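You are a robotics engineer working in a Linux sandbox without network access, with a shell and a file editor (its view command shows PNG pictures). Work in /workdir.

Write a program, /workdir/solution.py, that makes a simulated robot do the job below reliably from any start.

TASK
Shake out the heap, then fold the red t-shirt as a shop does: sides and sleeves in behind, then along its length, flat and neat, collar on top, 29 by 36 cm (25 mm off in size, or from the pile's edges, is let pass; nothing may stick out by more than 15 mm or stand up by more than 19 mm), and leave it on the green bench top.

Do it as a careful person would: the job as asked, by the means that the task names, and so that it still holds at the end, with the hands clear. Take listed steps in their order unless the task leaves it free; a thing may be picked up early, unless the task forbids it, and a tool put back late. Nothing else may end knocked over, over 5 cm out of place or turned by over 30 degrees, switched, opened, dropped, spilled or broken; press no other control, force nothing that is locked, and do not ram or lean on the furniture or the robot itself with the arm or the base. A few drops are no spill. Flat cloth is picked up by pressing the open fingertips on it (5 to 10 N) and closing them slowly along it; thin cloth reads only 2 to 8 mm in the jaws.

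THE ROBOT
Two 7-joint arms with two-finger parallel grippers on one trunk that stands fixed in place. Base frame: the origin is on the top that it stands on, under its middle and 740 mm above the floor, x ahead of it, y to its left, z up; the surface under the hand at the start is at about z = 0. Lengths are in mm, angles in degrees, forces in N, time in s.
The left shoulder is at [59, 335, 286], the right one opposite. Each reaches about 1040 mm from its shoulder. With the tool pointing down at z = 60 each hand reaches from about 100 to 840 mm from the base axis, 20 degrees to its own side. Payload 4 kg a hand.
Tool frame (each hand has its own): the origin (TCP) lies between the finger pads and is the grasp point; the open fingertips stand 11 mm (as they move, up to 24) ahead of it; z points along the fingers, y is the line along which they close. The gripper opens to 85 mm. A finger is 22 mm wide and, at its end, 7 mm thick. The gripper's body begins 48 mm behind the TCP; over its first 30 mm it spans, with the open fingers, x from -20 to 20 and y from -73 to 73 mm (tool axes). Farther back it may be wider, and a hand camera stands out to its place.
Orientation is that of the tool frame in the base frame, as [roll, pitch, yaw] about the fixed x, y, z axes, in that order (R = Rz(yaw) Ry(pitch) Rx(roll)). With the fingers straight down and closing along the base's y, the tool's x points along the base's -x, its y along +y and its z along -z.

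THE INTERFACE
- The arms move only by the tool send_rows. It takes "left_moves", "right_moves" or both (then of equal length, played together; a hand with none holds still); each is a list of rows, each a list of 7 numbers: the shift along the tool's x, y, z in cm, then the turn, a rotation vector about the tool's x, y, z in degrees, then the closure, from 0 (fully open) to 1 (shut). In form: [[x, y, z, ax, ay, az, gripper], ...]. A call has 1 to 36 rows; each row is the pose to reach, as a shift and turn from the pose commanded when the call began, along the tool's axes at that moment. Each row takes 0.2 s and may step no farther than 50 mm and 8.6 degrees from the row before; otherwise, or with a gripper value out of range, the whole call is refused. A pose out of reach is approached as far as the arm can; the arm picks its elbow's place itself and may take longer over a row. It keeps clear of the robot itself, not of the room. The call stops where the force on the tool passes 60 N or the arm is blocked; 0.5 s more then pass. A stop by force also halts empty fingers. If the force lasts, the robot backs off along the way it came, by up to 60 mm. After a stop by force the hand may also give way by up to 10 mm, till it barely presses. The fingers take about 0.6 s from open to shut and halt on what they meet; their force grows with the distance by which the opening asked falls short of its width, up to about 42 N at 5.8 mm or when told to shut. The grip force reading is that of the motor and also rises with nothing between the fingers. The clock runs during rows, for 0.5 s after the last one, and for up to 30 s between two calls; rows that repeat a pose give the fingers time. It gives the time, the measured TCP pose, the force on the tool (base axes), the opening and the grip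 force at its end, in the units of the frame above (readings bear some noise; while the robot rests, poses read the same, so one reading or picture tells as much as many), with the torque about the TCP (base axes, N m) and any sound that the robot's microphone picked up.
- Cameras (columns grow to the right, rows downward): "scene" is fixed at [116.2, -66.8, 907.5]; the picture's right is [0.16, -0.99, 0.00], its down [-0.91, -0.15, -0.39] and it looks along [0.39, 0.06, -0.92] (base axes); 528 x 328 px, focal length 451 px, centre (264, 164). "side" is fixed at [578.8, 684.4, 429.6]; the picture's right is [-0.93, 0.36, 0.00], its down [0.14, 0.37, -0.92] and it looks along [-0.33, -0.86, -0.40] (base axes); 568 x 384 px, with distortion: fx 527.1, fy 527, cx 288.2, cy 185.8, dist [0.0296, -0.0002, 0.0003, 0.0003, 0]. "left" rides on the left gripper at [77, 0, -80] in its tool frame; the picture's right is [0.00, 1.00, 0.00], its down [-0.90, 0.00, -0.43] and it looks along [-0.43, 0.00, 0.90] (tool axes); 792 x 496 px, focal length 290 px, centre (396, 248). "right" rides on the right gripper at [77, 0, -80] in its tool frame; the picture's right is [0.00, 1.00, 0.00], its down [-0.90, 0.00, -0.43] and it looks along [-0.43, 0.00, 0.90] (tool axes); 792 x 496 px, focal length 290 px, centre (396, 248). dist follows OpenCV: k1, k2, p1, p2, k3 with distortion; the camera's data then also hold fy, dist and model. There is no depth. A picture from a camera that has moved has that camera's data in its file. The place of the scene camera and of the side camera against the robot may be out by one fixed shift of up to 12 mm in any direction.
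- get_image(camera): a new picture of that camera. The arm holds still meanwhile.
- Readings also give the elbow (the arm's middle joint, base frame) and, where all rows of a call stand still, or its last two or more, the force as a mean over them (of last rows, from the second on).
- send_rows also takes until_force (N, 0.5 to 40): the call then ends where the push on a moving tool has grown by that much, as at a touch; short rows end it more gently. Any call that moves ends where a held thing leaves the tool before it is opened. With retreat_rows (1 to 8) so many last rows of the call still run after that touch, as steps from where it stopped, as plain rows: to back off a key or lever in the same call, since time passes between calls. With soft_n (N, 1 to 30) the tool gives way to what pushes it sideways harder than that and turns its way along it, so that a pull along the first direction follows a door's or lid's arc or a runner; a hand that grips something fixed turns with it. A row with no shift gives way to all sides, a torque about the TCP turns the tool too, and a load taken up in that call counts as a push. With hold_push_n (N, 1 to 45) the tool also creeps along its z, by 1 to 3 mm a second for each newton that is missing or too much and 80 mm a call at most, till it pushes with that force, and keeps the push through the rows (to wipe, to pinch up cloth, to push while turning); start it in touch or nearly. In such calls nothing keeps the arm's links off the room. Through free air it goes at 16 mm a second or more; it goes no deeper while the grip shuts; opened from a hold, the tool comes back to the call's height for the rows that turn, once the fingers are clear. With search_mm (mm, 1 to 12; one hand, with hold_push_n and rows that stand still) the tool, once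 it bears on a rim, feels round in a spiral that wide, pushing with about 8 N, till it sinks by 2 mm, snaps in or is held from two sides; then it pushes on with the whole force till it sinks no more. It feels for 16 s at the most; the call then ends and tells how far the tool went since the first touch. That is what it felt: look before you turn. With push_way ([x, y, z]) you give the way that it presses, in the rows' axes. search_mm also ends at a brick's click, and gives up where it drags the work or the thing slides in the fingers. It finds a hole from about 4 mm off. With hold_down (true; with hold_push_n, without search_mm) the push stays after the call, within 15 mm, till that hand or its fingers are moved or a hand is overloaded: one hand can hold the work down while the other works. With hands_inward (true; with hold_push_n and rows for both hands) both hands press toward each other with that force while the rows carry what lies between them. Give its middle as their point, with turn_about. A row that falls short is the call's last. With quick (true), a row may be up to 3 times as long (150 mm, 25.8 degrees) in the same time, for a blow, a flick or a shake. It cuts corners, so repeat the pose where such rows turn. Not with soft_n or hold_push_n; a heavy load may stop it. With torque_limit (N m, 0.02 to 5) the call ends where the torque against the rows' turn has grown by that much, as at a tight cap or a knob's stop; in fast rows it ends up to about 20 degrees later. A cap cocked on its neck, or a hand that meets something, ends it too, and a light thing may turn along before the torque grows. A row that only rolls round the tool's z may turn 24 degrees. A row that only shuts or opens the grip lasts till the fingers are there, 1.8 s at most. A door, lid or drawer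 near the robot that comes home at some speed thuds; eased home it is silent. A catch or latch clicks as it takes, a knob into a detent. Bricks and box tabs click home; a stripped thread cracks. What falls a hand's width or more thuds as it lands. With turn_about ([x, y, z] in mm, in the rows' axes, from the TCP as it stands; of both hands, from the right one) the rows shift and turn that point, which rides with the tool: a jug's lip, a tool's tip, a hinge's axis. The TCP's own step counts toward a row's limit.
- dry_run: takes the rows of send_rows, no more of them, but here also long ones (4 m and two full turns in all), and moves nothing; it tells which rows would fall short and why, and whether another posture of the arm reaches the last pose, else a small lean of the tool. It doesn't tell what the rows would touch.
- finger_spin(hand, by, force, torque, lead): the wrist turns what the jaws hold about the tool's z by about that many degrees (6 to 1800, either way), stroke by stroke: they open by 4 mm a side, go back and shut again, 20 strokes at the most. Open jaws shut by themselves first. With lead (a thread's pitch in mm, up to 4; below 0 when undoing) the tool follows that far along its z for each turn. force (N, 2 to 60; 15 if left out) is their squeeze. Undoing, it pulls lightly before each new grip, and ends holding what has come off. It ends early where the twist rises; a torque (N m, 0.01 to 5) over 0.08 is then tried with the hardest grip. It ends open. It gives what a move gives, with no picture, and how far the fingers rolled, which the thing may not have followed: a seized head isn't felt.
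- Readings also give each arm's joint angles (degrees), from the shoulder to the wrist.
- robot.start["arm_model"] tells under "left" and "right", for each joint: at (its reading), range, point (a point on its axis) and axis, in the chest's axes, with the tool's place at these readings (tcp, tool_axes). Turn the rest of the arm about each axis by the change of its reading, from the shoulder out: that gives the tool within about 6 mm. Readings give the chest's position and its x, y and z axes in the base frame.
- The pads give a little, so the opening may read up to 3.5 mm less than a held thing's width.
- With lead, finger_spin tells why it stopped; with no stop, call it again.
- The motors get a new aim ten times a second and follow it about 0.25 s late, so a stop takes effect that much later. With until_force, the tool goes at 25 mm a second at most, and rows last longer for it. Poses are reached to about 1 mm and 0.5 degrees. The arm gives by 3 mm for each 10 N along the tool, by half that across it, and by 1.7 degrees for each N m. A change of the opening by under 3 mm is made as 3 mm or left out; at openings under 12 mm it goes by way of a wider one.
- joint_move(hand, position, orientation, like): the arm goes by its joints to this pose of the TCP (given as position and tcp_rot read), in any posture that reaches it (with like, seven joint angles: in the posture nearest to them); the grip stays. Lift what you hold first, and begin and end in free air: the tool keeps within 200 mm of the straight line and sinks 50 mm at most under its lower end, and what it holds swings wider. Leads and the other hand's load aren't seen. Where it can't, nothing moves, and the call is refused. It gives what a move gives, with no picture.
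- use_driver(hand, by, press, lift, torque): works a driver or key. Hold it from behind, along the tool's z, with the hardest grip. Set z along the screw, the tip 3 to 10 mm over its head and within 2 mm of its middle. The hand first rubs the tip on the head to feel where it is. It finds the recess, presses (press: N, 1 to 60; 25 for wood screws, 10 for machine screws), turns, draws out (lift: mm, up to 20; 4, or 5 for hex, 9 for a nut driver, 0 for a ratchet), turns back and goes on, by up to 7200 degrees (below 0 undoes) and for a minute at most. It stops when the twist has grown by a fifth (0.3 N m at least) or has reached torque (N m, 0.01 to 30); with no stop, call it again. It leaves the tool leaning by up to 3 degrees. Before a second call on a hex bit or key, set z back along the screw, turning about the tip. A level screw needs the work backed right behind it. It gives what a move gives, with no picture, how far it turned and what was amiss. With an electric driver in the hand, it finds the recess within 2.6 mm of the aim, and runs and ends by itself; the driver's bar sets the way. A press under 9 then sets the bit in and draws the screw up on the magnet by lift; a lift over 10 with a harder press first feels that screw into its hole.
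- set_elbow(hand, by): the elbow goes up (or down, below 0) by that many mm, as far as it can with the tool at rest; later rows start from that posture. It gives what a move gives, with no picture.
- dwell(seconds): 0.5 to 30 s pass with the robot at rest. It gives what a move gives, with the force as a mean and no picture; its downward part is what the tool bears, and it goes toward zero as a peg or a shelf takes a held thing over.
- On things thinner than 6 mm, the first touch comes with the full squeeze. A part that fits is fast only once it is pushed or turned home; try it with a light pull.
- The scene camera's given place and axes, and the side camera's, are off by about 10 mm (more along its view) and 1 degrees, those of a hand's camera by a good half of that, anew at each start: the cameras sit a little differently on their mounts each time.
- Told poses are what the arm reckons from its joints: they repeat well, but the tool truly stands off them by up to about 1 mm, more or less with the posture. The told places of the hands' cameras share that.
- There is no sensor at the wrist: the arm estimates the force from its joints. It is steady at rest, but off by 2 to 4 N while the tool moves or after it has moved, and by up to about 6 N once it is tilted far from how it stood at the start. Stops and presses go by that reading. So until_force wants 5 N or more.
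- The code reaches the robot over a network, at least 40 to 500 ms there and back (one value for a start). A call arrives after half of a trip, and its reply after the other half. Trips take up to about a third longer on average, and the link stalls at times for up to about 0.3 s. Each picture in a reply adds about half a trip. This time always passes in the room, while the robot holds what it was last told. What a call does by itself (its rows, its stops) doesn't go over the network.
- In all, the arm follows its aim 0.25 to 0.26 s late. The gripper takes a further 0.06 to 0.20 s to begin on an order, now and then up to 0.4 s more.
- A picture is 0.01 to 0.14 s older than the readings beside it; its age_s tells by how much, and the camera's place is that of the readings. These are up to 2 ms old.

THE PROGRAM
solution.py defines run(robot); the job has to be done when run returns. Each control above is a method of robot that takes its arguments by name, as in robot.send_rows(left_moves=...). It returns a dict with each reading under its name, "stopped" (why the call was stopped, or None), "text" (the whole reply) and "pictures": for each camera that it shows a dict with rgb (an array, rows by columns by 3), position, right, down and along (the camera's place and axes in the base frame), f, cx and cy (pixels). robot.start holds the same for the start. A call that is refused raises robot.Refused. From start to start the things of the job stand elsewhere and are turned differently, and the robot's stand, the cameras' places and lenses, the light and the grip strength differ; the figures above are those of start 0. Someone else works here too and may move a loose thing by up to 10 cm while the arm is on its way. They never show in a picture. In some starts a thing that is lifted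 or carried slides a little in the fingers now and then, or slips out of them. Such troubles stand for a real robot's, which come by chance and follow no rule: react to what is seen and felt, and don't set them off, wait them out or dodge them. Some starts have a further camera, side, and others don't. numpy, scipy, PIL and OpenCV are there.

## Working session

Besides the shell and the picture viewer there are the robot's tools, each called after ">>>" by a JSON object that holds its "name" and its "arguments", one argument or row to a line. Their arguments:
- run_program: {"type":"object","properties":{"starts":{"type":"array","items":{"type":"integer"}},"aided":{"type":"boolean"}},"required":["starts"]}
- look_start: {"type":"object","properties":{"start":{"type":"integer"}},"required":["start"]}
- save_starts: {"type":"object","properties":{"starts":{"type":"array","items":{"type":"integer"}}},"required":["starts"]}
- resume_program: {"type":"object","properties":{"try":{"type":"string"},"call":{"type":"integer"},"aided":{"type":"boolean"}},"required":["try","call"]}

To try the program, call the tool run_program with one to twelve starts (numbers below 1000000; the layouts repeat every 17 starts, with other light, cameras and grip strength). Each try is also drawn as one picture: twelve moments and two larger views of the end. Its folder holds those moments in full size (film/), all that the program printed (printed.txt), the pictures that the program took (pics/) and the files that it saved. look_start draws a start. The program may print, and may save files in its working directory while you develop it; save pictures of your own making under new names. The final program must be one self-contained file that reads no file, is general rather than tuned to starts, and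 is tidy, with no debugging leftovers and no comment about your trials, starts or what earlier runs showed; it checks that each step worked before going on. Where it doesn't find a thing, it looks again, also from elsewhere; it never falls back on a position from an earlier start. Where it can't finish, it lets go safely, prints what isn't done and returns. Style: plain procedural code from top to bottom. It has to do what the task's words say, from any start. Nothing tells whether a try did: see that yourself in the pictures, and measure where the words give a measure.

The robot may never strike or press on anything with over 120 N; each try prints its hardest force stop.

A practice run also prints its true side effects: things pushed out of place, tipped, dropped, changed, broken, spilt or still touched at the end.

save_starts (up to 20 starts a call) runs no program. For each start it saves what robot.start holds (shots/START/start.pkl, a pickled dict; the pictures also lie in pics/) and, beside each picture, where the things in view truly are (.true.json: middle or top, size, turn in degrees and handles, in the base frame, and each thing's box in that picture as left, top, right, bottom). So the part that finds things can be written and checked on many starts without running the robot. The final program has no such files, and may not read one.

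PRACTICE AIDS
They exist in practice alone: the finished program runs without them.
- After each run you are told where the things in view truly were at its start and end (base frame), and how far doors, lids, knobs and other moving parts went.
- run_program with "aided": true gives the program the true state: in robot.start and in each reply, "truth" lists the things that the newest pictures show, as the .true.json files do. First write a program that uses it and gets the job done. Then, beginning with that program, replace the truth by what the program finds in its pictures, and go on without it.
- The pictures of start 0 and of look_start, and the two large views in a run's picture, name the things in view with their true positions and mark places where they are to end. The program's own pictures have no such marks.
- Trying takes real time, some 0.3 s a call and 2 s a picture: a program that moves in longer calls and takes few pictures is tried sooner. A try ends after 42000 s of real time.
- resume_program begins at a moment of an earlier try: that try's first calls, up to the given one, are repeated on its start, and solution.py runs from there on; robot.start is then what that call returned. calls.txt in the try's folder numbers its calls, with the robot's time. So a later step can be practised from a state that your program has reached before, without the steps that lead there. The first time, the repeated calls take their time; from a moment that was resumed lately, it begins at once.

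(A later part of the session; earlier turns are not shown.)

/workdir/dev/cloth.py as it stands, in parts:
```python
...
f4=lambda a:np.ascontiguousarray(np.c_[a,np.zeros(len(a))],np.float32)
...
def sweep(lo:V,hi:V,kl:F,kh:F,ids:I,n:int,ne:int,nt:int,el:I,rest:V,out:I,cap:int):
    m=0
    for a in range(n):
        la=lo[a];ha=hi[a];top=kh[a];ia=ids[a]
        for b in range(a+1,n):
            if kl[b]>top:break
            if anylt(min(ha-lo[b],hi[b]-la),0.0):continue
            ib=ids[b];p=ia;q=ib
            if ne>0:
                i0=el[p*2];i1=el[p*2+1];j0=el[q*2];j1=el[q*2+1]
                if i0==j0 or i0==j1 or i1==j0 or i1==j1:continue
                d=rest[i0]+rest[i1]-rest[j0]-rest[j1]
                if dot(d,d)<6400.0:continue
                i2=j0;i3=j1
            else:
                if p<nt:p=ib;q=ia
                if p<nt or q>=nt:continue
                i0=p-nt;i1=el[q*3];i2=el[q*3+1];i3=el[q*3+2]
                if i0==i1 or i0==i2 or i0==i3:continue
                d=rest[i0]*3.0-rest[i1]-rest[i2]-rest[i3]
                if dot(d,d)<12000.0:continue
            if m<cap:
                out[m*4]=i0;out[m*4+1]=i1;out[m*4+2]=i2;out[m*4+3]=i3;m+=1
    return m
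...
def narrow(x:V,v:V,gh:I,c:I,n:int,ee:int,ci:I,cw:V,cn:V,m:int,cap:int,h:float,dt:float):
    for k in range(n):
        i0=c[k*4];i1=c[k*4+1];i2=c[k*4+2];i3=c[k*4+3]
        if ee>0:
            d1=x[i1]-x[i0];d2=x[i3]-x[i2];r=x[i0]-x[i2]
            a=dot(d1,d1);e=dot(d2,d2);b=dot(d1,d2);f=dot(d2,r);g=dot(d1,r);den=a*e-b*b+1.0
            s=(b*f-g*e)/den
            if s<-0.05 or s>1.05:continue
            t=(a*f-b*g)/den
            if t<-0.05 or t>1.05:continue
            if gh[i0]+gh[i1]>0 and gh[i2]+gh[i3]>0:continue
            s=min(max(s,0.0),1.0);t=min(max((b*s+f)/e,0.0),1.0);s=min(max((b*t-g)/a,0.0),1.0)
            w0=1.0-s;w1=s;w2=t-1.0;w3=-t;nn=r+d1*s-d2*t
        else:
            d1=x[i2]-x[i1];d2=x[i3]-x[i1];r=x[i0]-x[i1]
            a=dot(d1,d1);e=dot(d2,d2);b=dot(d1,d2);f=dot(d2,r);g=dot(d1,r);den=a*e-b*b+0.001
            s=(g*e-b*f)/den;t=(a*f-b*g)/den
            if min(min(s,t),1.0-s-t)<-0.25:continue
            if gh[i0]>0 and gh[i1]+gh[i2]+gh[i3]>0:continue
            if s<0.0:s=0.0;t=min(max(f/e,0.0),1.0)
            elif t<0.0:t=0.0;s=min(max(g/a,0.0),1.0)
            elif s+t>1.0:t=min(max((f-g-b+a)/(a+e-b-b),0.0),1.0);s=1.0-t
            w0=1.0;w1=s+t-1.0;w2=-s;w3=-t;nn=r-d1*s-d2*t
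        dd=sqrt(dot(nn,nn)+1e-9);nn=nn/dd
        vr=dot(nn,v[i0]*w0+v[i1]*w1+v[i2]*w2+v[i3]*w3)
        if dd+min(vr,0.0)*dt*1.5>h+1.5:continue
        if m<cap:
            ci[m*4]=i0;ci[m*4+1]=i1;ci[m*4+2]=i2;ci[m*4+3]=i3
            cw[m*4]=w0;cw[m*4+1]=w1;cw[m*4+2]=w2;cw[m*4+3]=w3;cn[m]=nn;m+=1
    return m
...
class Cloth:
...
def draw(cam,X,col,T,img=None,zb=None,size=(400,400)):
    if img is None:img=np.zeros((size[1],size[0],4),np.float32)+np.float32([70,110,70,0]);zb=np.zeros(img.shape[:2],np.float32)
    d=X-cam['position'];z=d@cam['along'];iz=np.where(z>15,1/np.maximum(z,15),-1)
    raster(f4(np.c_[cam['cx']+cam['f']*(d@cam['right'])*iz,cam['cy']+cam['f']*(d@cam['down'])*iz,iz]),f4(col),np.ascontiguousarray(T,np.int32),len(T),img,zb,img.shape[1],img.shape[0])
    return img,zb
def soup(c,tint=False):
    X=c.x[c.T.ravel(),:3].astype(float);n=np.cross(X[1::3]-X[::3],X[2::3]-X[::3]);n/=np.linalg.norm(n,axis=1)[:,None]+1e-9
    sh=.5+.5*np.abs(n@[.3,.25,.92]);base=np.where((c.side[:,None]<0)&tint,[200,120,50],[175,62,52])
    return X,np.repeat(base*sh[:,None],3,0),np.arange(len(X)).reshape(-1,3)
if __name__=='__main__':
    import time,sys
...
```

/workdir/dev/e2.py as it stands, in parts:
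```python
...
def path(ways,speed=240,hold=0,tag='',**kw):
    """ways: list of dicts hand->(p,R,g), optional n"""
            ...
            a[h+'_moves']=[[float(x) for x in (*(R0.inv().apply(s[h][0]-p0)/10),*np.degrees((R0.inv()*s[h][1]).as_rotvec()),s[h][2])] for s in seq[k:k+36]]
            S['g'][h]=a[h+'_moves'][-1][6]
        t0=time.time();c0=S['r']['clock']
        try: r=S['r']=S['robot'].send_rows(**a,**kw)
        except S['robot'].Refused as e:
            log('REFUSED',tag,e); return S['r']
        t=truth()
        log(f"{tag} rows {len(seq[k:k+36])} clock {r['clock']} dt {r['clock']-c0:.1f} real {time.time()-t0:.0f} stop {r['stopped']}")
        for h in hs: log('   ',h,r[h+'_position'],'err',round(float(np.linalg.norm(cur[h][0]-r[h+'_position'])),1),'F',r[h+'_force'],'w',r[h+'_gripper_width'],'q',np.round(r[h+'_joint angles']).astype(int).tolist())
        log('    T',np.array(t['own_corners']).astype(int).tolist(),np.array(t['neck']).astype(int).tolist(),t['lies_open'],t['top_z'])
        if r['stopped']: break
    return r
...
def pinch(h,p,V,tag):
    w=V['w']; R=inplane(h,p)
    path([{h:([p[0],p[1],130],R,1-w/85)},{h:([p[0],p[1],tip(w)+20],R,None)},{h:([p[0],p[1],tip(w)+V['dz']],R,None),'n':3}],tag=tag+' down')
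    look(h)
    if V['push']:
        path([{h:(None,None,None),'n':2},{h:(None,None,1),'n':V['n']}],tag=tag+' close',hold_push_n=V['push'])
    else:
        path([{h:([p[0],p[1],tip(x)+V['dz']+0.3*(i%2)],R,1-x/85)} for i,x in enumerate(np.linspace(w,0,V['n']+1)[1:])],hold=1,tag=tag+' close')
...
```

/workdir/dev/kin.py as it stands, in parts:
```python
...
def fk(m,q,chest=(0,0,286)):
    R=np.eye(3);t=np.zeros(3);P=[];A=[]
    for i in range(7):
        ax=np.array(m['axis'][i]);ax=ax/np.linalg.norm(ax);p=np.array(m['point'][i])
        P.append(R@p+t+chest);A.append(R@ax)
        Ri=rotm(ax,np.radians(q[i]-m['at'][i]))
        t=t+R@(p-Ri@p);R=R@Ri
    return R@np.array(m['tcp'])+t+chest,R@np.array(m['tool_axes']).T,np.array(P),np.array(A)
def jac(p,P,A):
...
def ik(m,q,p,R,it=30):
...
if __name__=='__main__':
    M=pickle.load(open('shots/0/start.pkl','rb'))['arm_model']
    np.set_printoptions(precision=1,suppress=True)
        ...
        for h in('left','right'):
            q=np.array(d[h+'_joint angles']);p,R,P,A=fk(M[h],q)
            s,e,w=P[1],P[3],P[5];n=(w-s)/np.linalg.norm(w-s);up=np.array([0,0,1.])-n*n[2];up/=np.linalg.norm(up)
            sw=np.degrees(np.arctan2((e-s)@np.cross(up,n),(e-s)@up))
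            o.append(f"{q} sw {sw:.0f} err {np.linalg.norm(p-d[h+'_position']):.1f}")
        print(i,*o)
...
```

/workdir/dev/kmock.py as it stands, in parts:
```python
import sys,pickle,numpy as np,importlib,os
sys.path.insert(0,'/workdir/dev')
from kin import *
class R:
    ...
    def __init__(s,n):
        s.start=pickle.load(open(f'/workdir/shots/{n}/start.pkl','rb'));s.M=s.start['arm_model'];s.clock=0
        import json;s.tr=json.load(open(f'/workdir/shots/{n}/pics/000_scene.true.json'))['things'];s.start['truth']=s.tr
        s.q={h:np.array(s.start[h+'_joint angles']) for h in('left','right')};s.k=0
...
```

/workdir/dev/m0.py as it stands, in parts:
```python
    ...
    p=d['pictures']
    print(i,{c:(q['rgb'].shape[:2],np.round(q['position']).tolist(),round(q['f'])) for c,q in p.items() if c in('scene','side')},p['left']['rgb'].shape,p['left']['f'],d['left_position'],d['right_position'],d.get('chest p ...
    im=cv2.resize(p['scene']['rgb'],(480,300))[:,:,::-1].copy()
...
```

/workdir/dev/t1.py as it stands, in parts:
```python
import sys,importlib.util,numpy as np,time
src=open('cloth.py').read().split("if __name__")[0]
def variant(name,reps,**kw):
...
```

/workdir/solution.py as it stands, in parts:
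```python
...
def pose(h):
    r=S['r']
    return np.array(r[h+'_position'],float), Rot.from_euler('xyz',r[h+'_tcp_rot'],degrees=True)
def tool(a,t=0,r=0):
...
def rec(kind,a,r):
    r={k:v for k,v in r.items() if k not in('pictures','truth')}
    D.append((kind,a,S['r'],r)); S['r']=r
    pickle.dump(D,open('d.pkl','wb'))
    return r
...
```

```bash
cd /workdir/dev && python3 - <<'E'
s=open('cloth.py').read()
import re
for a in ["            if gh[i0]+gh[i1]>0 and gh[i2]+gh[i3]>0:continue\n","            if gh[i0]>0 and gh[i1]+gh[i2]+gh[i3]>0:continue\n","                d=rest[i0]+rest[i1]-rest[j0]-rest[j1]\n                if dot(d,d)<6400.0:continue\n","                d=rest[i0]*3.0-rest[i1]-rest[i2]-rest[i3]\n                if dot(d,d)<12000.0:continue\n"]:
    assert a in s; s=s.replace(a,'')
open('cloth.py','w').write(s.replace("ICM=.8","ICM=3."))
E
cat > motion.py <<'E'
import numpy as np
import cv2
from scipy.spatial.transform import Rotation as Rot

HANDS = ("left", "right")
OTHER = {"left": "right", "right": "left"}
UPPER_ARM, FOREARM, HAND = 420.8, 314.3, 309.5
# Balls that cover a gripper, its camera and the wrist: tool x, y, z and radius.
HAND_BALLS = np.array([[0, 0, 8, 14], [0, 45, -60, 28], [0, -45, -60, 28], [0, 0, -100, 44], [80, 0, -82, 22],
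                       [-45, 0, -110, 24], [55, 24, -155, 26], [55, -24, -155, 26], [0, 0, -170, 46],
                       [0, 0, -240, 52], [0, 0, -310, 56]], float)
ARM_RADII = np.r_[HAND_BALLS[:, 3], 50, 50, 50, 58, 52, 52, 52]
W = {}


class Trouble(Exception):
    """A step did not work out."""


def unit(v):
    return np.asarray(v, float) / max(np.linalg.norm(v), 1e-9)


def heading(v):
    return np.degrees(np.arctan2(v[1], v[0]))


def direction(angle):
    return np.array([np.cos(np.radians(angle)), np.sin(np.radians(angle))])


def wrap(angle):
    return (angle + 180) % 360 - 180


def at(xy, z):
    return np.array([xy[0], xy[1], z], float)


# ---------------------------------------------------------------- arms

def load_arms(start):
    W["arm"], W["shoulder"] = {}, {}
    chest = np.array(start["chest position"], float)
    for hand in HANDS:
        m = start["arm_model"][hand]
        axes = np.array([unit(a) for a in m["axis"]])
        skew = np.array([np.cross(np.eye(3), a) for a in axes])
        points = np.array(m["point"]) + chest
        W["arm"][hand] = dict(at=np.array(m["at"]), limit=np.array(m["range"]).T, axes=axes, skew=skew, points=points,
                              tcp=m["tcp"] + chest, tool=Rot.from_matrix(np.array(m["tool_axes"]).T).as_matrix())
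        W["shoulder"][hand] = points[0, :2]


def forward(hand, q):
    """Tool place and axes, and the joints' places and axes, for a stack of postures."""
    m = W["arm"][hand]
    a = np.radians(q - m["at"])[..., None, None]
    turns = np.eye(3) + np.sin(a) * m["skew"] + (1 - np.cos(a)) * (m["skew"] @ m["skew"])
    links = np.diff(np.vstack([m["points"], m["tcp"]]), axis=0)
    for j in range(1, 7):
        turns[:, j] = turns[:, j - 1] @ turns[:, j]
    ends = m["points"][0] + np.cumsum((turns @ links[..., None])[..., 0], axis=1)
    joints = np.concatenate([np.broadcast_to(m["points"][0], (len(q), 1, 3)), ends[:, :6]], axis=1)
    return ends[:, 6], turns[:, 6] @ m["tool"], joints, (turns @ m["axes"][..., None])[..., 0]


def follow(hand, q, places, turns):
    """Postures that the arm takes along several paths, the balls that cover it, and how far it falls short."""
    low, high = W["arm"][hand]["limit"]
    q = np.tile(np.asarray(q, float), (len(places), 1))
    p, r, joints, axes = forward(hand, q)
    postures, balls, short = [], [], []
    for k in range(places.shape[1]):
        for step in range(3):
            d = turns[:, k] @ r.transpose(0, 2, 1)
            error = np.c_[(places[:, k] - p) / 300, (d - d.transpose(0, 2, 1))[:, [2, 0, 1], [1, 2, 0]] / 2]
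            if step == 2:
                break
            jac = np.concatenate([np.cross(axes, p[:, None] - joints) / 300, axes], axis=2)
            jac = jac * ((q > low) & (q < high) | (step == 0))[..., None]
            dq = jac @ np.linalg.solve(jac.transpose(0, 2, 1) @ jac + 1e-3 * np.eye(6), error[..., None])
            q = np.clip(q + np.clip(np.degrees(dq[..., 0]), -25, 25), low, high)
            p, r, joints, axes = forward(hand, q)
        postures.append(q)
        balls.append(cover(p, r, joints))
        short.append(300 * np.linalg.norm(error, axis=1))
    return np.stack(postures, 1), np.stack(balls, 1), np.stack(short, 1)


def cover(p, r, joints):
    shoulder, elbow, wrist = joints[:, 1:2], joints[:, 3:4], joints[:, 5:6]
    return np.concatenate([p[:, None] + HAND_BALLS[:, :3] @ r.transpose(0, 2, 1),
                           wrist + (elbow - wrist) * np.array([.25, .5, .75, 1])[:, None],
                           elbow + (shoulder - elbow) * np.array([.25, .5, .75])[:, None]], axis=1)


def tilt_for(hand, places):
    """The least tilt away from the shoulder (a rotation vector in degrees) that leaves the arm at ease."""
    out = places[:, :2] - W["shoulder"][hand]
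    reach = np.linalg.norm(out, axis=1)[:, None]
    tilts = np.arange(-30, 120, 1.0)
    a = reach - HAND * np.sin(np.radians(tilts))
    b = places[:, 2:] + HAND * np.cos(np.radians(tilts)) - 286
    span = np.hypot(a, b)
    bend = np.arccos(np.clip((span ** 2 - UPPER_ARM ** 2 - FOREARM ** 2) / (2 * UPPER_ARM * FOREARM), -1, 1))
    lift = np.arctan2(a, b) - np.arctan2(FOREARM * np.sin(bend), UPPER_ARM + FOREARM * np.cos(bend))
    wrist = 180 - tilts - np.degrees(lift + bend)
    strain = (np.maximum(span - 700, 0) / 3) ** 2 + (np.maximum(285 - span, 0) / 3) ** 2 \
        + np.maximum(wrist - 100, 0) ** 2 + np.maximum(12 - wrist, 0) ** 2 + (np.maximum(90 - a, 0) / 10) ** 2
    cost = strain + 2 * np.abs(tilts)
    weight = np.exp(cost.min(1, keepdims=True) - cost)
    tilt = (weight * tilts).sum(1) / weight.sum(1)
    return np.c_[out[:, 1], -out[:, 0]] / reach * tilt[:, None]


def turns_for(hand, states):
    """Tool orientations for rows of states (x, y, z, yaw, opening, lean about x, lean about y)."""
    lean = np.c_[tilt_for(hand, states[:, :3]) + states[:, 5:7], np.zeros(len(states))]
    upright = Rot.from_euler("xz", np.c_[np.full(len(states), 180), states[:, 3]], degrees=True)
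    return Rot.from_rotvec(lean, degrees=True) * upright


def sync(hand):
    """Take the hand's state from its readings."""
    r = W["reply"]
    p = np.array(r[hand + "_position"], float)
    turn = Rot.from_euler("xyz", r[hand + "_tcp_rot"], degrees=True)
    z = turn.apply([0, 0, 1])
    lean = unit(np.cross([0, 0, -1], z)) * np.degrees(np.arccos(np.clip(-z[2], -1, 1)))
    yaw = heading((Rot.from_rotvec(-lean, degrees=True) * turn).apply([1, 0, 0]))
    roll = r[hand + "_joint angles"][6] * np.sign(W["arm"][hand]["axes"][0, 2]) * ROLL_SIGN[hand]
    near = heading(p[:2] - W["shoulder"][hand]) + roll
    opening = W["state"][hand][4] if hand in W["state"] else min(r[hand + "_gripper_width"], 85)
    W["state"][hand] = np.r_[p, near + wrap(yaw - near), opening, lean[:2] - tilt_for(hand, p[None])[0]]


ROLL_SIGN = {"left": 1, "right": -1}


def pose(place=None, yaw=None, opening=None, lean=None):
    """A hand's goal; what is left out stays as it is. Yaw is the way in which its camera stands out."""
    goal = np.full(7, np.nan)
    for part, value in ((slice(0, 3), place), (3, yaw), (4, opening), (slice(5, 7), lean)):
        if value is not None:
            goal[part] = value
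    return goal


def trace(ways, begin=None, quick=False):
    """Row by row states of both hands through waypoints: dicts of goals by hand, maybe with speed and rows."""
    now = dict(begin or W["state"])
    rows = {hand: [] for hand in HANDS}
    fine = np.linspace(0, 1, 13)
    for way in ways:
        goal = {hand: np.where(np.isnan(way[hand]), now[hand], way[hand]) if hand in way else now[hand]
                for hand in HANDS}
        need = np.full(12, way.get("rows", 1) / 12)
        for hand in HANDS:
            if hand in way:
                states = now[hand] + fine[:, None] * (goal[hand] - now[hand])
                turns = turns_for(hand, states)
                angle = np.degrees((turns[:-1].inv() * turns[1:]).magnitude())
                length = np.linalg.norm(goal[hand][:3] - now[hand][:3]) / 12
                need = np.maximum(need, np.maximum(angle / (20 if quick else 7.6), length / way.get("speed", 230) * 5))
        clock = np.r_[0, np.cumsum(need)]
        count = int(np.ceil(clock[-1] - 0.02))
        shares = np.interp(np.arange(1, count + 1) * clock[-1] / count, clock, fine)
        for hand in HANDS:
            rows[hand].append(now[hand] + shares[:, None] * (goal[hand] - now[hand]))
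        now = goal
    return {hand: np.vstack(rows[hand]) for hand in HANDS}


def room_gaps(balls):
    """Least clearance between an arm and the walls, the things beyond the bench's end and the robot's post."""
    bench = W["bench"]
    u, v, z = balls[..., :2] @ bench["along"], balls[..., :2] @ bench["back"], balls[..., 2]
    gaps = np.minimum(bench["wall"] - v, u - bench["right"])
    gaps = np.minimum(gaps, np.hypot(np.maximum(bench["left"] + 80 - u, 0), np.maximum(z - 100, 0)))
    gaps = np.minimum(gaps, np.hypot(np.maximum(bench["left"] + 200 - u, 0), np.maximum(z - 350, 0)))
    post = np.hypot(balls[..., 0] + 0.2 * np.maximum(z - 90, 0), balls[..., 1]) - np.where(z < 150, 65, 25)
    return (np.minimum(gaps, post) - ARM_RADII).min(-1)


def rehearse(traces):
    """For each trace, how badly (in mm) it would fall short, pass a joint's end or come too near to something."""
    length = max(len(t["left"]) for t in traces)
    risk, body = np.zeros(len(traces)), {}
    for hand in HANDS:
        states = np.stack([np.vstack([t[hand]] + [t[hand][-1:]] * (length - len(t[hand]))) for t in traces])
        if (states == W["state"][hand]).all():
            states = states[:, :1]
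        turns = turns_for(hand, states.reshape(-1, 7)).as_matrix().reshape(len(traces), -1, 3, 3)
        q, body[hand], short = follow(hand, W["reply"][hand + "_joint angles"], states[..., :3], turns)
        low, high = W["arm"][hand]["limit"]
        risk += np.maximum(short - 4, 0).max(1) + np.maximum(4 - np.minimum(q - low, high - q), 0).max((1, 2))
        risk += np.maximum(12 - room_gaps(body[hand]), 0).max(1)
    apart = np.linalg.norm(body["left"][:, :, :, None] - body["right"][:, :, None], axis=-1)
    return risk + np.maximum(12 - (apart - ARM_RADII[:, None] - ARM_RADII).min((1, 2, 3)), 0)


def play(rows, **options):
    """Send a trace. Returns why it was stopped, if it was."""
    hands = [hand for hand in HANDS if (rows[hand] != W["state"][hand]).any()] or ["left"]
    for first in range(0, len(rows["left"]), 36):
        call = {}
        for hand in hands:
            states = rows[hand][first:first + 36]
            old = W["state"][hand]
            back = turns_for(hand, old[None])[0].inv()
            call[hand + "_moves"] = np.c_[back.apply(states[:, :3] - old[:3]) / 10,
                                          (back * turns_for(hand, states)).as_rotvec(degrees=True),
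                                          np.clip(1 - states[:, 4] / 85, 0, 1)].tolist()
        reply = W["reply"] = W["robot"].send_rows(**call, **options)
        missed = 0
        for hand in hands:
            W["state"][hand] = rows[hand][first:first + 36][-1].copy()
            miss = np.linalg.norm(W["state"][hand][:3] - reply[hand + "_position"])
            missed = max(missed, miss)
            if miss > 6 or reply["stopped"] or "hold_push_n" in options:
                sync(hand)
        report(call, options, missed)
        if reply["stopped"] or missed > 25:
            return reply["stopped"] or "the arm fell short"
    return None
E
cat > mock.py <<'E'
import sys,os,pickle,json,time,importlib.util,numpy as np,cv2
sys.path.insert(0,'/workdir/dev')
from kin import *
import cloth as CL
from cloth import f4,draw,soup
HB=np.array([[0,45,-60,28],[0,-45,-60,28],[0,0,-100,44],[80,0,-82,22],[-45,0,-110,24],[55,24,-155,26],[55,-24,-155,26],[0,0,-170,46],[0,0,-240,50],[0,0,-310,54]],float)
def tipz(w):return 11+53*(np.cos(np.arcsin((w/2-5.1)/57))-.755)
BT=np.array([[0,1,3],[0,3,2],[4,5,7],[4,7,6],[0,1,5],[0,5,4],[2,3,7],[2,7,6],[0,2,6],[0,6,4],[1,3,7],[1,7,5]])
BV=np.array([[a,b,c] for a in(-1,1) for b in(-1,1) for c in(-1,1)])
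def box(c,h):return (c+BV*h)[BT]
def tube(a,b,r,n=10):
    a,b=np.array(a,float),np.array(b,float);d=(b-a)/np.linalg.norm(b-a);u=np.cross(d,[.3,.5,.81]);u/=np.linalg.norm(u);v=np.cross(d,u);t=np.linspace(0,2*np.pi,n+1);o=r*(np.outer(np.cos(t),u)+np.outer(np.sin(t),v));T=[]
    m=max(1,int(np.linalg.norm(b-a)/70));L=np.linspace(a,b,m+1)
    for i in range(n):
        for p,q in zip(L,L[1:]):T+=[[p+o[i],p+o[i+1],q+o[i]],[q+o[i],q+o[i+1],p+o[i+1]]]
        T+=[[a,a+o[i],a+o[i+1]],[b,b+o[i],b+o[i+1]]]
    return np.array(T)
def heap(seed):
    f=f'/workdir/dev/heaps/{seed}.npy'
    if not os.path.exists(f):
        os.makedirs('/workdir/dev/heaps',exist_ok=True);c=CL.Cloth();rng=np.random.default_rng(seed)
        if seed%2:c.x[:,0]*=-1;c.x[:,2]=10-c.x[:,2]
        i=np.argsort(np.linalg.norm(c.P[:,:2]-c.P[rng.integers(c.n),:2],axis=1))[:2];a=c.x[i,:3].copy();m=a.mean(0)
        for k in range(170):c.step(i,a+(np.array([0,0,900])-m)*min(1,(k+1)/130))
        c.pl=f4(np.array([[0,0,1.]]+[[np.cos(t),np.sin(t),0] for t in np.arange(8)*np.pi/4]))
        for k in range(200):
            c.pd=np.float32([c.h/2]+[-max(120,330-4*k)]*8);c.step(i,a-m+[50*np.cos(k*.09),50*np.sin(k*.13),900-k*3.9])
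        c.pl=c.pl[:1].copy();c.pd=c.pd[:1].copy()
        for k in range(60):c.step()
        np.save(f,c.x)
    return np.load(f)
class Robot:
    class Refused(Exception):pass
    def __init__(s,n,seed=0,aided=True,state=None,**ck):
        d=pickle.load(open(f'/workdir/shots/{n}/start.pkl','rb'));s.M=d['arm_model'];s.clock=0;s.aided=aided;s.rng=rng=np.random.default_rng(seed*100+n)
        tr=json.load(open(f'/workdir/shots/{n}/pics/000_scene.true.json'))['things'];s.b=b=tr[0];a=np.radians(b['yaw'])
        s.u=np.array([np.cos(a),np.sin(a),0]);s.v=np.array([np.sin(a),-np.cos(a),0]);s.wall=s.v@b['top']+390;s.end=s.u@b['top']+639
        s.c=c=CL.Cloth(**ck);x=heap(seed)[:,:3];x=Rot.from_euler('z',rng.uniform(0,6.3)).apply(x-x.mean(0)*[1,1,0])+np.array(tr[1]['centre'])*[1,1,0];x-=s.v*max(0,(x@s.v).max()-s.wall+5);c.x=f4(x)
        if state is not None:c.x=f4(state(s))
        c.pl=f4(np.array([[0,0,1],-s.v]));c.pd=np.float32([c.h/2,-s.wall+2])
        s.q={h:np.array(d[h+'_joint angles']) for h in('left','right')};s.cmd={h:fk(s.M[h],s.q[h])[:2] for h in s.q};s.w={h:85. for h in s.q};s.g={h:85. for h in s.q};s.held={h:None for h in s.q};s.w0=dict(s.w)
        s.cams={k:v for k,v in d['pictures'].items() if k in('scene','side')};s.err={k:(rng.normal(0,3 if k in s.q else 7,3),Rot.from_rotvec(rng.normal(0,.3 if k in s.q else .6,3),degrees=True).as_matrix()) for k in d['pictures']}
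        s.still=99;s.awake=0;s.film=[];s.ev=[];s.cpu=None;s.comp=0;s.lastsp=None;s.slip=0;s.layers=1;s.sticky=None
        s.fixed=np.array([[60,y,z,48] for y in(330,-330) for z in range(0,300,30)]+[[0,0,z,48] for z in(0,30,60,90)]+[[-.2*(z-90),0,z,22] for z in range(110,900,25)],float)
        s.start={**s.rep(),'arm_model':s.M,'chest position':[0,0,286.],'pictures':{k:s.pic(k) for k in d['pictures']}};s.cpu=time.process_time()
    def truth(s):
        c=s.c;x=c.x[:,:3].astype(float);m=np.zeros((400,400),np.uint8)
        for t in ((x[:,:2]-x[:,:2].mean(0))/4+200)[c.T].astype(np.int32):cv2.fillConvexPoly(m,t,1)
        A=c.P[c.T[c.side>0],:2];u,v=A[:,1]-A[:,0],A[:,2]-A[:,0];A=np.abs(u[:,0]*v[:,1]-u[:,1]*v[:,0]).sum()/2
        return [s.b,dict(name='red t-shirt',centre=x.mean(0).round().tolist(),own_corners=x[c.corners].round().tolist(),neck=x[c.neck].round().tolist(),top_z=round(x[:,2].max()),lies_open=round(m.sum()*16/A,2))]
    def rep(s,stopped=None):
        r={'stopped':stopped,'clock':round(s.clock,1),'pictures':{},'text':''}
        if s.aided:r['truth']=s.truth()
        F=s.forces()
        for h in s.q:
            p,Rm,P,A=fk(s.M[h],s.q[h]);r[h+'_position']=np.round(p,1).tolist();r[h+'_tcp_rot']=Rot.from_matrix(Rm).as_euler('xyz',degrees=True).round(1).tolist();r[h+'_force']=(F[h]+s.rng.normal(0,1.5,3)).round(1).tolist()
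            r[h+'_gripper_width']=round(max(s.w[h],4.3 if s.held[h] else 0),1);r[h+'_joint angles']=s.q[h].round(1).tolist();r[h+'_elbow']=P[3].tolist()
        s.cpu=time.process_time();return r
    def forces(s):
        F={h:np.zeros(3) for h in s.q}
        if all(s.held.values()):
            i,j=s.held['left'][0],s.held['right'][0];c=s.c;d=c.x[i,None,:3]-c.x[j,:3];L=np.linalg.norm(d,axis=2);e=(L-np.linalg.norm(c.P[i,None,:2]-c.P[j,:2],axis=2)*1.01).max()
            f=max(0,e)*.5*d.mean((0,1))/L.mean();F={'left':-f,'right':f}
        for h in s.q:
            p,Rm,_,_=fk(s.M[h],s.q[h]);F[h][2]+=max(0,3-(p+Rm[:,2]*tipz(s.w[h]))[2])*3.3
        return F
    def balls(s,h):
        p,Rm,P,A=fk(s.M[h],s.q[h]);B=[np.c_[p+HB[:,:3]@Rm.T,HB[:,3]]]
        for a,b in((P[5],P[3]),(P[3],P[1])):B.append(np.c_[np.linspace(a,b,7)[1:],[48]*6])
        return np.vstack(B),p,Rm
    def tick(s,T=.1):
        "advance 0.1 s to the present q"
        c=s.c;n=int(round(T/.02));B={h:s.balls(h) for h in s.q};pin=[];goal=[]
        for h in s.q:
            _,p,Rm=B[h];w=s.w[h];s.w[h]+=np.clip(s.g[h]-w,-140*T,140*T);loc=(c.x[:,:3]-p)@Rm
            if s.held[h] and s.w[h]>w and s.w[h]>9:s.held[h]=None
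            if s.w[h]<w and w>8 and not s.held[h]:
                tz=tipz(w);k=(np.abs(loc[:,0])<14)&(np.abs(loc[:,1])<w/2+3)&(loc[:,2]<tz+(1 if p[2]>45 else 4))&(loc[:,2]>tz-40)
                if k.any():
                    i=np.nonzero(k)[0];s.held[h]=(i,loc[i].copy(),w,p[2]<45);s.ev.append(f'{s.clock:.1f} {h} holds {len(i)} at {c.P[i].mean(0).round().tolist()} spread {np.ptp(c.P[i,:2],axis=0).round().tolist()}')
            if s.held[h] and s.slip and s.w[h]<1 and p[2]>80 and s.rng.random()<s.slip*T:s.held[h]=None;s.ev.append(f'{s.clock:.1f} {h} SLIP')
            if s.held[h]:
                i,l,w0,flat=s.held[h];k=max(s.w[h],9)/w0;l2=l*[1,k,1];l2[:,2]+=tipz(s.w[h])-tipz(w0)
                if flat:l2[:,2]-=np.maximum(w0/2+3-np.abs(l[:,1]),0)*np.sqrt(max(0,1-k*k))*.9
                pin+=list(i);goal+=list(p+l2@Rm.T)
        sp=np.vstack([B['left'][0],B['right'][0],s.fixed]);old=s.lastsp if s.lastsp is not None else sp;s.lastsp=sp;s.clock+=T
        for h in s.q:
            b=B[h][0];gap=min((s.wall-b[:,:3]@s.v-b[:,3]).min(),(b[:,:3]@s.u-b[:,3]-s.end+1278).min(),(b[:,2]-b[:,3]).min())
            if gap<0 and not(s.ev and 'HIT' in s.ev[-1]):s.ev.append(f'{s.clock:.1f} {h} HIT room {gap:.0f}')
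        a,b=B['left'][0],B['right'][0];gap=(np.linalg.norm(a[:,None,:3]-b[:,:3],axis=2)-a[:,3:]-b[:,3]).min()
        if gap<0 and not(s.ev and 'HIT' in s.ev[-1]):s.ev.append(f'{s.clock:.1f} HIT arms {gap:.0f}')
        nearby=min(np.linalg.norm(c.x[::5,:3]-B[h][1],axis=1).min() for h in s.q)<70
        if pin or nearby:s.still=min(s.still,0)
        if s.still<.8:
            s.awake+=T;pin=np.array(pin,int);a=c.x[pin,:3].copy();x0=c.x.copy();sv=f4((sp-old)[:,:3]/T)
            for k in range(n):c.step(pin,a+(np.array(goal).reshape(-1,3)-a)*(k+1)/n,f4(old[:,:3]+(sp-old)[:,:3]*k/n),sv,np.float32(sp[:,3]-6))
            s.still=s.still+T if np.abs(c.x-x0).max()<3 else 0
    def enter(s):
        t=time.process_time()-s.cpu;s.comp+=t
        for k in range(int(np.ceil(min(t,3)/.1))):s.tick()
    def snap(s):
        cam=dict(position=np.array([380,0,2600.])+s.u*(s.end-640)*.5,right=-s.u,down=-s.v,along=np.array([0,0,-1.]),f=640,cx=160,cy=100);cam['position']=s.u*(s.end-500)+s.v*(s.wall-370)+[0,0,2600]
        im=s.render(cam,(320,220),True,thin=True);cv2.putText(im,f'{s.clock:.0f}',(2,12),0,.45,(255,255,255));s.film.append(im)
    def send_rows(s,left_moves=None,right_moves=None,quick=False,hold_push_n=None,until_force=None,**k):
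        s.enter();mv={h:np.array(m) for h,m in(('left',left_moves),('right',right_moves)) if m is not None};n=len(list(mv.values())[0]);c0=dict(s.cmd);stop=None
        for h,m in mv.items():
            z=np.vstack([np.zeros(7),m]);R=Rot.from_rotvec(z[:,3:6],degrees=True);k=3 if quick else 1;da=np.degrees((R[:-1].inv()*R[1:]).magnitude()).max();dp=np.linalg.norm(np.diff(z[:,:3],axis=0),axis=1).max()
            if n>36 or len(m)!=n or dp>5*k or da>8.6*k or m[:,6].min()<0 or m[:,6].max()>1:raise s.Refused(f'row too long {dp} {da}')
        for i in range(n):
            q1={};dq=0
            for h,m in mv.items():
                p=c0[h][0]+c0[h][1]@m[i,:3]*10;R=c0[h][1]@Rot.from_rotvec(m[i,3:6],degrees=True).as_matrix();s.g[h]=85*(1-m[i,6])
                if hold_push_n:p[2]=1-R[2,2]*tipz(s.g[h])
                q1[h],e=ik(s.M[h],s.q[h],p,R,8);s.cmd[h]=(p,R) if e<3 else fk(s.M[h],q1[h])[:2];dq=max(dq,np.abs(q1[h]-s.q[h]).max())
                if e>5 and not(s.ev and 'SHORT' in s.ev[-1]):s.ev.append(f'{s.clock:.1f} {h} SHORT {e:.0f} {q1[h].round()}')
            k=max(2,int(np.ceil(dq/7.5)));q0=dict(s.q)
            for j in range(k):
                for h in q1:s.q[h]=q0[h]+(q1[h]-q0[h])*(j+1)/k
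                s.tick()
            f=max(np.linalg.norm(x) for x in s.forces().values())
            if f>60 or(until_force and f>until_force):stop='force';break
        for j in range(6):s.tick()
        s.snap();return s.rep(stop)
    def dwell(s,seconds):
        s.enter()
        for j in range(int(seconds*10)):s.tick()
        return s.rep()
    def set_elbow(s,hand,by):
        s.enter();m=s.M[hand];q=s.q[hand];p,R,P,A=fk(m,q);z0=P[3,2];sg=np.sign(by)
        for it in range(150):
            _,_,P,A=fk(m,q);nv=np.linalg.svd(jac(p,P,A))[2][-1];z=[fk(m,q+nv*d)[2][3,2] for d in(1.5,-1.5)];k=int(np.argmax(np.array(z)*sg))
            if (z[k]-P[3,2])*sg<=0 or (P[3,2]-z0)*sg>=abs(by):break
            q,_=ik(m,q+nv*(1.5,-1.5)[k],p,R)
        s.q[hand]=q
        for j in range(16):s.tick()
        return s.rep()
    def render(s,cam,size,tint=False,thin=False):
        W,H=size;X,Y=np.meshgrid((np.arange(W,dtype=np.float32)-cam['cx'])/cam['f'],(np.arange(H,dtype=np.float32)-cam['cy'])/cam['f']);o=cam['position']
        comp=lambda a:X*np.float32(cam['right']@a)+Y*np.float32(cam['down']@a)+np.float32(cam['along']@a)
        du,dv,dz=comp(s.u),comp(s.v),comp(np.array([0,0,1.]));t=np.where(dz<-1e-4,-o[2]/np.minimum(dz,-1e-4),1e5);tw=np.where(dv>1e-4,(s.wall-o@s.v)/np.maximum(dv,1e-4),1e5);tt=np.minimum(t,tw)
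        U,Vv,Z=o@s.u+du*tt,o@s.v+dv*tt,o[2]+dz*tt;lab=np.where(tw<t,np.where(Z<240,1,2),np.where((Vv<s.wall-780)|(U<s.end-1278)|(tt>9e4),3,np.where(U>s.end,4,0)))
        img=np.float32([[72,102,72,0],[66,32,10,0],[112,108,80,0],[80,72,55,0],[100,48,22,0]])[lab];zb=(1/tt).astype(np.float32)
        if not thin:
            if not hasattr(s,'tex'):s.tex=sum(cv2.resize(s.rng.normal(0,a,(n,n)).astype(np.float32),(700,700),interpolation=cv2.INTER_CUBIC) for n,a in((15,.05),(40,.035),(100,.025),(250,.012)))
            img*=(1+cv2.remap(s.tex,np.float32(U/3+350),np.float32(Vv/3+350),1,borderMode=cv2.BORDER_REFLECT))[...,None]
        draw(cam,*soup(s.c,tint),img,zb);parts=[(tube([0,0,0],[0,0,90],48),120),(tube([0,0,90],[-160,0,900],16),70),(tube(s.u*(s.end-1140)+s.v*(s.wall-263),s.u*(s.end-1140)+s.v*(s.wall-263)+[0,0,60],105),[50,68,105])]
        for h in s.q:
            p,Rm,P,A=fk(s.M[h],s.q[h]);w=s.w[h];tz=tipz(w);k=.3 if thin else 1
            parts+=[(tube(P[0]*[1,1,0],P[1]+[0,0,40],46),170),(tube(P[1],P[3],46*k),170),(tube(P[3],P[5],44*k),170),(tube(P[5],p-Rm[:,2]*142,42*k),170)]
            G=[tube([0,0,-142],[0,0,-66],30*k)]+[box(np.array([0,g*(w/2+4),tz-19]),[11,4,19]) for g in(1,-1)]+[tube([0,g*(w/2+10),tz-38],[0,g*(w/4+42),-62],12) for g in(1,-1)]
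            if np.linalg.norm(p-o)>130:G+=[box(np.array([80,0,-85]),[14,14,14]),box(np.array([50,0,-155]),[28*k,45*k,12])]
            parts.append((np.vstack(G)@Rm.T+p,35))
        for T,col in parts:
            n=np.cross(T[:,1]-T[:,0],T[:,2]-T[:,0]);sh=.6+.4*np.abs(n@[.3,.25,.92])/(np.linalg.norm(n,axis=1)+1e-9);draw(cam,T.reshape(-1,3),np.repeat(sh[:,None]*np.ones(3)*col,3,0),np.arange(T.size//3).reshape(-1,3),img,zb)
        if not thin:img=cv2.GaussianBlur(img,(0,0),.8)+s.rng.normal(0,2,(H,W,1)).astype(np.float32)
        return np.ascontiguousarray(img[...,:3].clip(0,255).astype(np.uint8))
    def pic(s,k):
        if k in s.q:
            p,R,_,_=fk(s.M[k],s.q[k]);cam=dict(position=p+R@[77,0,-80],right=R@[0,1.,0],down=R@[-.9021,0,-.4315],along=R@[-.4315,0,.9021],f=289.5,cx=396.,cy=248.);size=(792,496)
        else:cam={a:b for a,b in s.cams[k].items() if a not in('rgb','dist')};R=np.eye(3);size=s.cams[k]['rgb'].shape[1::-1]
        d,E=s.err[k];E=R@E@R.T;true={**cam,'position':cam['position']+R@d,**{a:E@cam[a] for a in('right','down','along')}}
        return {**cam,'age_s':.05,'rgb':s.render(true,size)}
    def get_image(s,camera):
        s.enter();s.tick();r={'stopped':None,'pictures':{camera:s.pic(camera)}}
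        if s.aided:r['truth']=s.truth()
        s.cpu=time.process_time();return r
    def savefilm(s,f,cols=5,last=40):
        F=s.film[-last:];F=F+[F[0]*0]*(-len(F)%cols);cv2.imwrite(f,np.vstack([np.hstack(F[i:i+cols]) for i in range(0,len(F),cols)])[:,:,::-1])
def load(f):
    sp=importlib.util.spec_from_file_location('sol',f);m=importlib.util.module_from_spec(sp);sp.loader.exec_module(m);return m
if __name__=='__main__':
    m=load(os.path.abspath(sys.argv[1]));n,seed=int(sys.argv[2]),int(sys.argv[3]);d=f'/workdir/loc/{n}_{seed}';os.makedirs(d,exist_ok=True);os.chdir(d);os.system('rm -f *')
    r=Robot(n,seed);t0=time.time()
    try:m.run(r)
    finally:
        r.savefilm('film.png');print(*r.ev,sep='\n');print('clock',round(r.clock),'awake',round(r.awake),'compute',round(r.comp,1),'real',round(time.time()-t0))
E
cat > devlog.py <<'E'


import time


def log(*a):
    with open("log.txt", "a") as f:
        print(*a, file=f)


def truth(r=None):
    t = [t for t in (r or W["reply"]).get("truth", []) if "shirt" in t["name"]]
    if t:
        W["truth"] = t[0]
    return W.get("truth")


def report(call, options, missed):
    import sys
    r = W["reply"]
    f = sys._getframe(2)
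    while f.f_code.co_name in ("move", "play"):
        f = f.f_back
    log(f"#{f.f_code.co_name}:{f.f_lineno} rows {len(list(call.values())[0])} clock {r['clock']} dt {r['clock'] - W.get('c0', 0):.1f} real {time.time() - W.get('t0', time.time()):.0f} miss {missed:.0f} {options or ''} {r['stopped'] or ''}")
    W["c0"], W["t0"] = r["clock"], time.time()
    I = lambda a: np.round(a).astype(int).tolist()
    for k in call:
        h = k[:-6]
        log("   ", h[0], r[h + "_position"], "F", r[h + "_force"], "w", r[h + "_gripper_width"], "q", I(r[h + "_joint angles"]))
    t = truth()
    if t:
        log("    T", I(t["own_corners"]), I(t["neck"]), t["lies_open"], t["top_z"])
E
cat > e3.py <<'E'


def tip(w):
    return 11 + 53 * (np.cos(np.arcsin((w / 2 - 5.1) / 57)) - 0.755)


def move(*ways, must=True, **options):
    rows = trace(ways, quick=options.get("quick", False))
    risk = rehearse([rows])[0]
    if risk > 0:
        log("risk", round(risk))
    if risk > 25:
        raise Trouble("risk")
    stop = play(rows, **options)
    if stop and must:
        raise Trouble(stop)


def look(*cs):
    for c in cs:
        if c in W["robot"].start["pictures"]:
            truth(W["robot"].get_image(camera=c))


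def az(h, p):
    return heading(np.array(p[:2]) - W["shoulder"][h])


def corners():
    return np.array(truth()["own_corners"])


def pinch(h, i, inward):
    V = W["V"]
    for attempt in range(3):
        c = corners()[i]
        d = unit(inward - c[:2])
        w = V["w"] if attempt == 0 else 70
        p = c[:2] + d * (V["in"] + 10 * attempt)
        y = heading(d) + (90 if V["along"] else 0)
        now = W["state"][h]
        opts = [[{h: pose(at(p, max(110, min(now[2], 200))), az(h, p) + wrap(y + k - az(h, p)), w, (0, 0))}, {h: pose(at(p, tip(w) + 18))},
                 {h: pose(at(p, tip(w) + V["dz"] - attempt)), "rows": 2}] for k in (0, 180, 90, -90)]
        T = [trace(o) for o in opts]
        risk = rehearse(T)
        k = int(np.argmin(risk * 10 + [len(t[h]) for t in T] + np.array([0, 0, 30, 30])))
        log("pinch", h, i, "attempt", attempt, "opt", k, risk.round(), p.round())
        move(*opts[k])
        look(h)
        if V["push"]:
            move({h: pose(), "rows": 2}, {h: pose(opening=0), "rows": V["n"]}, hold_push_n=V["push"] + 2 * attempt)
            move({h: pose(at(p, 90)), "rows": 3})
        else:
            move(*[{h: pose(at(p + [0.2 * (j % 2), 0], tip(x) + V["dz"] - attempt), None, x)} for j, x in enumerate(np.linspace(w, 0, V["n"] + 1)[1:])],
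                 {h: pose(at(p, tip(0) + V["dz"] - attempt + .3)), "rows": 2}, {h: pose(at(p, 90)), "rows": 3})
        look(h)
        if W["reply"][h + "_gripper_width"] > 1.0:
            return
        move({h: pose(opening=70), "rows": 2})
    raise Trouble("pinch")


def pair(x, z, w, y0):
    return {g: pose([x, y0 + s * w / 2, z]) for g, s in (("left", 1), ("right", -1))}


def stretch(x, z, w, y0):
    move({g: pose([x, y0 + s * w / 2, z], -s * 50) for g, s in (("left", 1), ("right", -1))})
    f = lambda: W["reply"]["right_force"][1] - W["reply"]["left_force"][1]
    move({**pair(x, z, w + 30, y0), "rows": 1})
    f0 = f()
    w += 30
    for _ in range(9):
        w += 35
        move(pair(x, z, w, y0))
        log("STRETCH", w, round(f() - f0, 1), np.linalg.norm(corners()[W["idx"]["left"]] - corners()[W["idx"]["right"]]).round())
        if min(W["reply"][g + "_gripper_width"] for g in HANDS) < 1:
            raise Trouble("lost")
        if f() - f0 > 7:
            break
    return w - 30


def run(robot):
    W.update(robot=robot, reply=robot.start, state={})
    load_arms(robot.start)
    b = [t for t in robot.start["truth"] if "bench" in t["name"]][0]
    u, v, c = direction(b["yaw"]), direction(b["yaw"] - 90), np.array(b["top"][:2])
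    W["bench"] = dict(along=u, back=v, wall=c @ v + 390, left=c @ u + 639, right=c @ u - 639)
    key = int(robot.start["left_position"][0] + .5)
    W["V"] = V = {513: dict(w=60, dz=0, push=0, n=6, shake=1, last="hem", along=0),
                  427: dict(w=60, dz=2, push=7, n=5, shake=0, last="sleeve", along=0),
                  431: dict(w=50, dz=2, push=7, n=3, shake=1, last="sleeve", along=1),
                  520: dict(w=40, dz=0, push=0, n=3, shake=0, last="hem", along=0),
                  430: dict(w=45, dz=-1, push=0, n=5, shake=1, last="sleeve", along=1),
                  428: dict(w=80, dz=0, push=0, n=6, shake=0, last="hem", along=1)}[key]
    V["in"] = 25 if V["along"] else 32
    log(V)
    try:
        work(robot, V)
    except (Trouble, robot.Refused) as e:
        log("ABORT", repr(e))
        look("scene", "side", "left", "right")


def work(robot, V):
    for h in HANDS:
        sync(h)
    y0 = max(-30, W["bench"]["right"] + 740)
    t = truth()
    c = np.array(t["centre"])
    park = {"left": [380, y0 + 330, 330], "right": [380, y0 - 330, 330]}
    move({"left": pose([c[0] - 30, c[1], 300], az("left", c), 64, (0, 0)), "right": pose(park["right"], az("right", park["right"]) + 30, 64, (0, 0))})
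    for h in HANDS:
        W["reply"] = robot.set_elbow(hand=h, by=100)
        log(h, W["reply"][h + "_joint angles"])
    h, o = "left", "right"
    z = t["top_z"] - 45
    move({h: pose(at(c, 200))}, {h: pose(at(c, z))}, {h: pose(at(c, z - 4), None, 0), "rows": 2}, {h: pose(at(c, z - 3)), "rows": 2}, {h: pose(at(c, 300))})
    idx = W["idx"] = {}
    for k in range(2):
        sg = 1 if h == "left" else -1
        P = np.array([430, y0 + sg * 20, (620, 930)[k]])
        move({h: pose(P, az(h, P)), o: pose(park[o], None, 70)})
        if V["shake"]:
            move(*[{h: pose(P + [0, 0, d]), "speed": 600} for d in (-110, 0, -110, 0)], {h: pose(P), "rows": 2}, quick=True)
        look("side", o)
        i = int(corners()[:, 2].argmin())
        z = corners()[i, 2]
        log("lowest", i, z)
        Q = P + [0, 0, -z - 10]
        Q2 = Q + [0, sg * 260, -150]
        Q2[2] = max(Q2[2], 150)
        move({h: pose(Q)}, {h: pose(Q2)})
        look("side", o)
        pinch(o, i, Q2[:2])
        idx[o] = i
        if k == 0:
            A, B = [430, y0 - sg * 150, 450], [430, y0 + sg * 150, 400]
            move({o: pose(A), h: pose(B)}, {h: pose(opening=70), "rows": 2}, {h: pose(park[h]), o: pose([430, y0 - sg * 80, 650])})
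            h, o = o, h
    w = stretch(400, 540, 640, y0)
    look("scene", "side", "left", "right")
    move(pair(260, 470, w, y0), pair(330, 300, w, y0), pair(600, 40, w, y0))
    want = (0, 1) if V["last"] == "hem" else (2, 3)
    keep = [g for g in HANDS if idx[g] in want]
    if len(keep) != 1:
        raise Trouble("no diagonal")
    keep = keep[0]
    free = OTHER[keep]
    j = [a for a in want if a != idx[keep]][0]
    sg = 1 if free == "left" else -1
    cur = W["state"][free][:3]
    T = [400, y0 + sg * 100, 480]
    move({free: pose(cur + [0, 0, 5], None, 50), "rows": 2}, {free: pose(cur + [0, 0, 120], None, 70)}, {free: pose(T, az(free, T))})
    look("scene", "side", free)
    pinch(free, j, np.array(truth()["centre"][:2]))
    idx[free] = j
    w = stretch(420, 720, 300 if V["last"] == "hem" else 540, y0)
    if V["shake"]:
        move(*[{**pair(420, 720 + d, w, y0), "speed": 600} for d in (-110, 0, -110, 0)], {**pair(420, 720, w, y0), "rows": 2}, quick=True)
    look("scene", "side", "left", "right")
    low = corners()[:, 2].min()
    move(pair(240, 740, w, y0), pair(240, min(740, 720 - low - 30), w, y0), pair(630, 200, w, y0), pair(630, 35, w, y0))
    P = {g: W["state"][g][:3] for g in HANDS}
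    T = {"left": [400, y0 + 170, 520], "right": [400, y0 - 170, 520]}
    move({**{g: pose(P[g] + [0, 0, 5], None, 50) for g in HANDS}, "rows": 2}, {g: pose(P[g] + [0, 0, 130], None, 85) for g in HANDS},
         {g: pose(T[g], 0) for g in HANDS})
    look("scene", "side", "left", "right")
    for _ in range(3):
        W["reply"] = robot.dwell(seconds=1)
        report({"left_moves": []}, {}, 0)
    n = np.array(truth()["neck"])
    move({"right": pose([380, y0 - 380, 450])}, {"left": pose([min(n[0] + 30, 600), n[1], 230], 180 if False else az("left", n))})
    look("left")
E
cat motion.py devlog.py e3.py > ../solution.py; cd ..; (python3 dev/mock.py solution.py 0 0 2>&1 | tail -12 & python3 dev/mock.py solution.py 11 1 2>&1| tail -12; wait); grep -v '^    T' loc/0_0/log.txt | cut -c1-120 | head -20
```

```text
Traceback (most recent call last):
  File "/workdir/dev/mock.py", line 176, in <module>
    r.savefilm('film.png');print(*r.ev,sep='\n');print('clock',round(r.clock),'awake',round(r.awake),'compute',round(r.comp,1),'real',round(time.time()-t0))
    ~~~~~~~~~~^^^^^^^^^^^^
  File "/workdir/dev/mock.py", line 168, in savefilm
    F=s.film[-last:];F=F+[F[0]*0]*(-len(F)%cols);cv2.imwrite(f,np.vstack([np.hstack(F[i:i+cols]) for i in range(0,len(F),cols)])[:,:,::-1])
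                          ~^^^
IndexError: list index out of range
Traceback (most recent call last):
  File "/workdir/dev/mock.py", line 176, in <module>
    r.savefilm('film.png');print(*r.ev,sep='\n');print('clock',round(r.clock),'awake',round(r.awake),'compute',round(r.comp,1),'real',round(time.time()-t0))
    ~~~~~~~~~~^^^^^^^^^^^^
  File "/workdir/dev/mock.py", line 168, in savefilm
    F=s.film[-last:];F=F+[F[0]*0]*(-len(F)%cols);cv2.imwrite(f,np.vstack([np.hstack(F[i:i+cols]) for i in range(0,len(F),cols)])[:,:,::-1])
                          ~^^^
IndexError: list index out of range
{'w': 60, 'dz': 0, 'push': 0, 'n': 6, 'shake': 1, 'last': 'hem', 'along': 0, 'in': 32}
risk 310
ABORT Trouble('risk')
```

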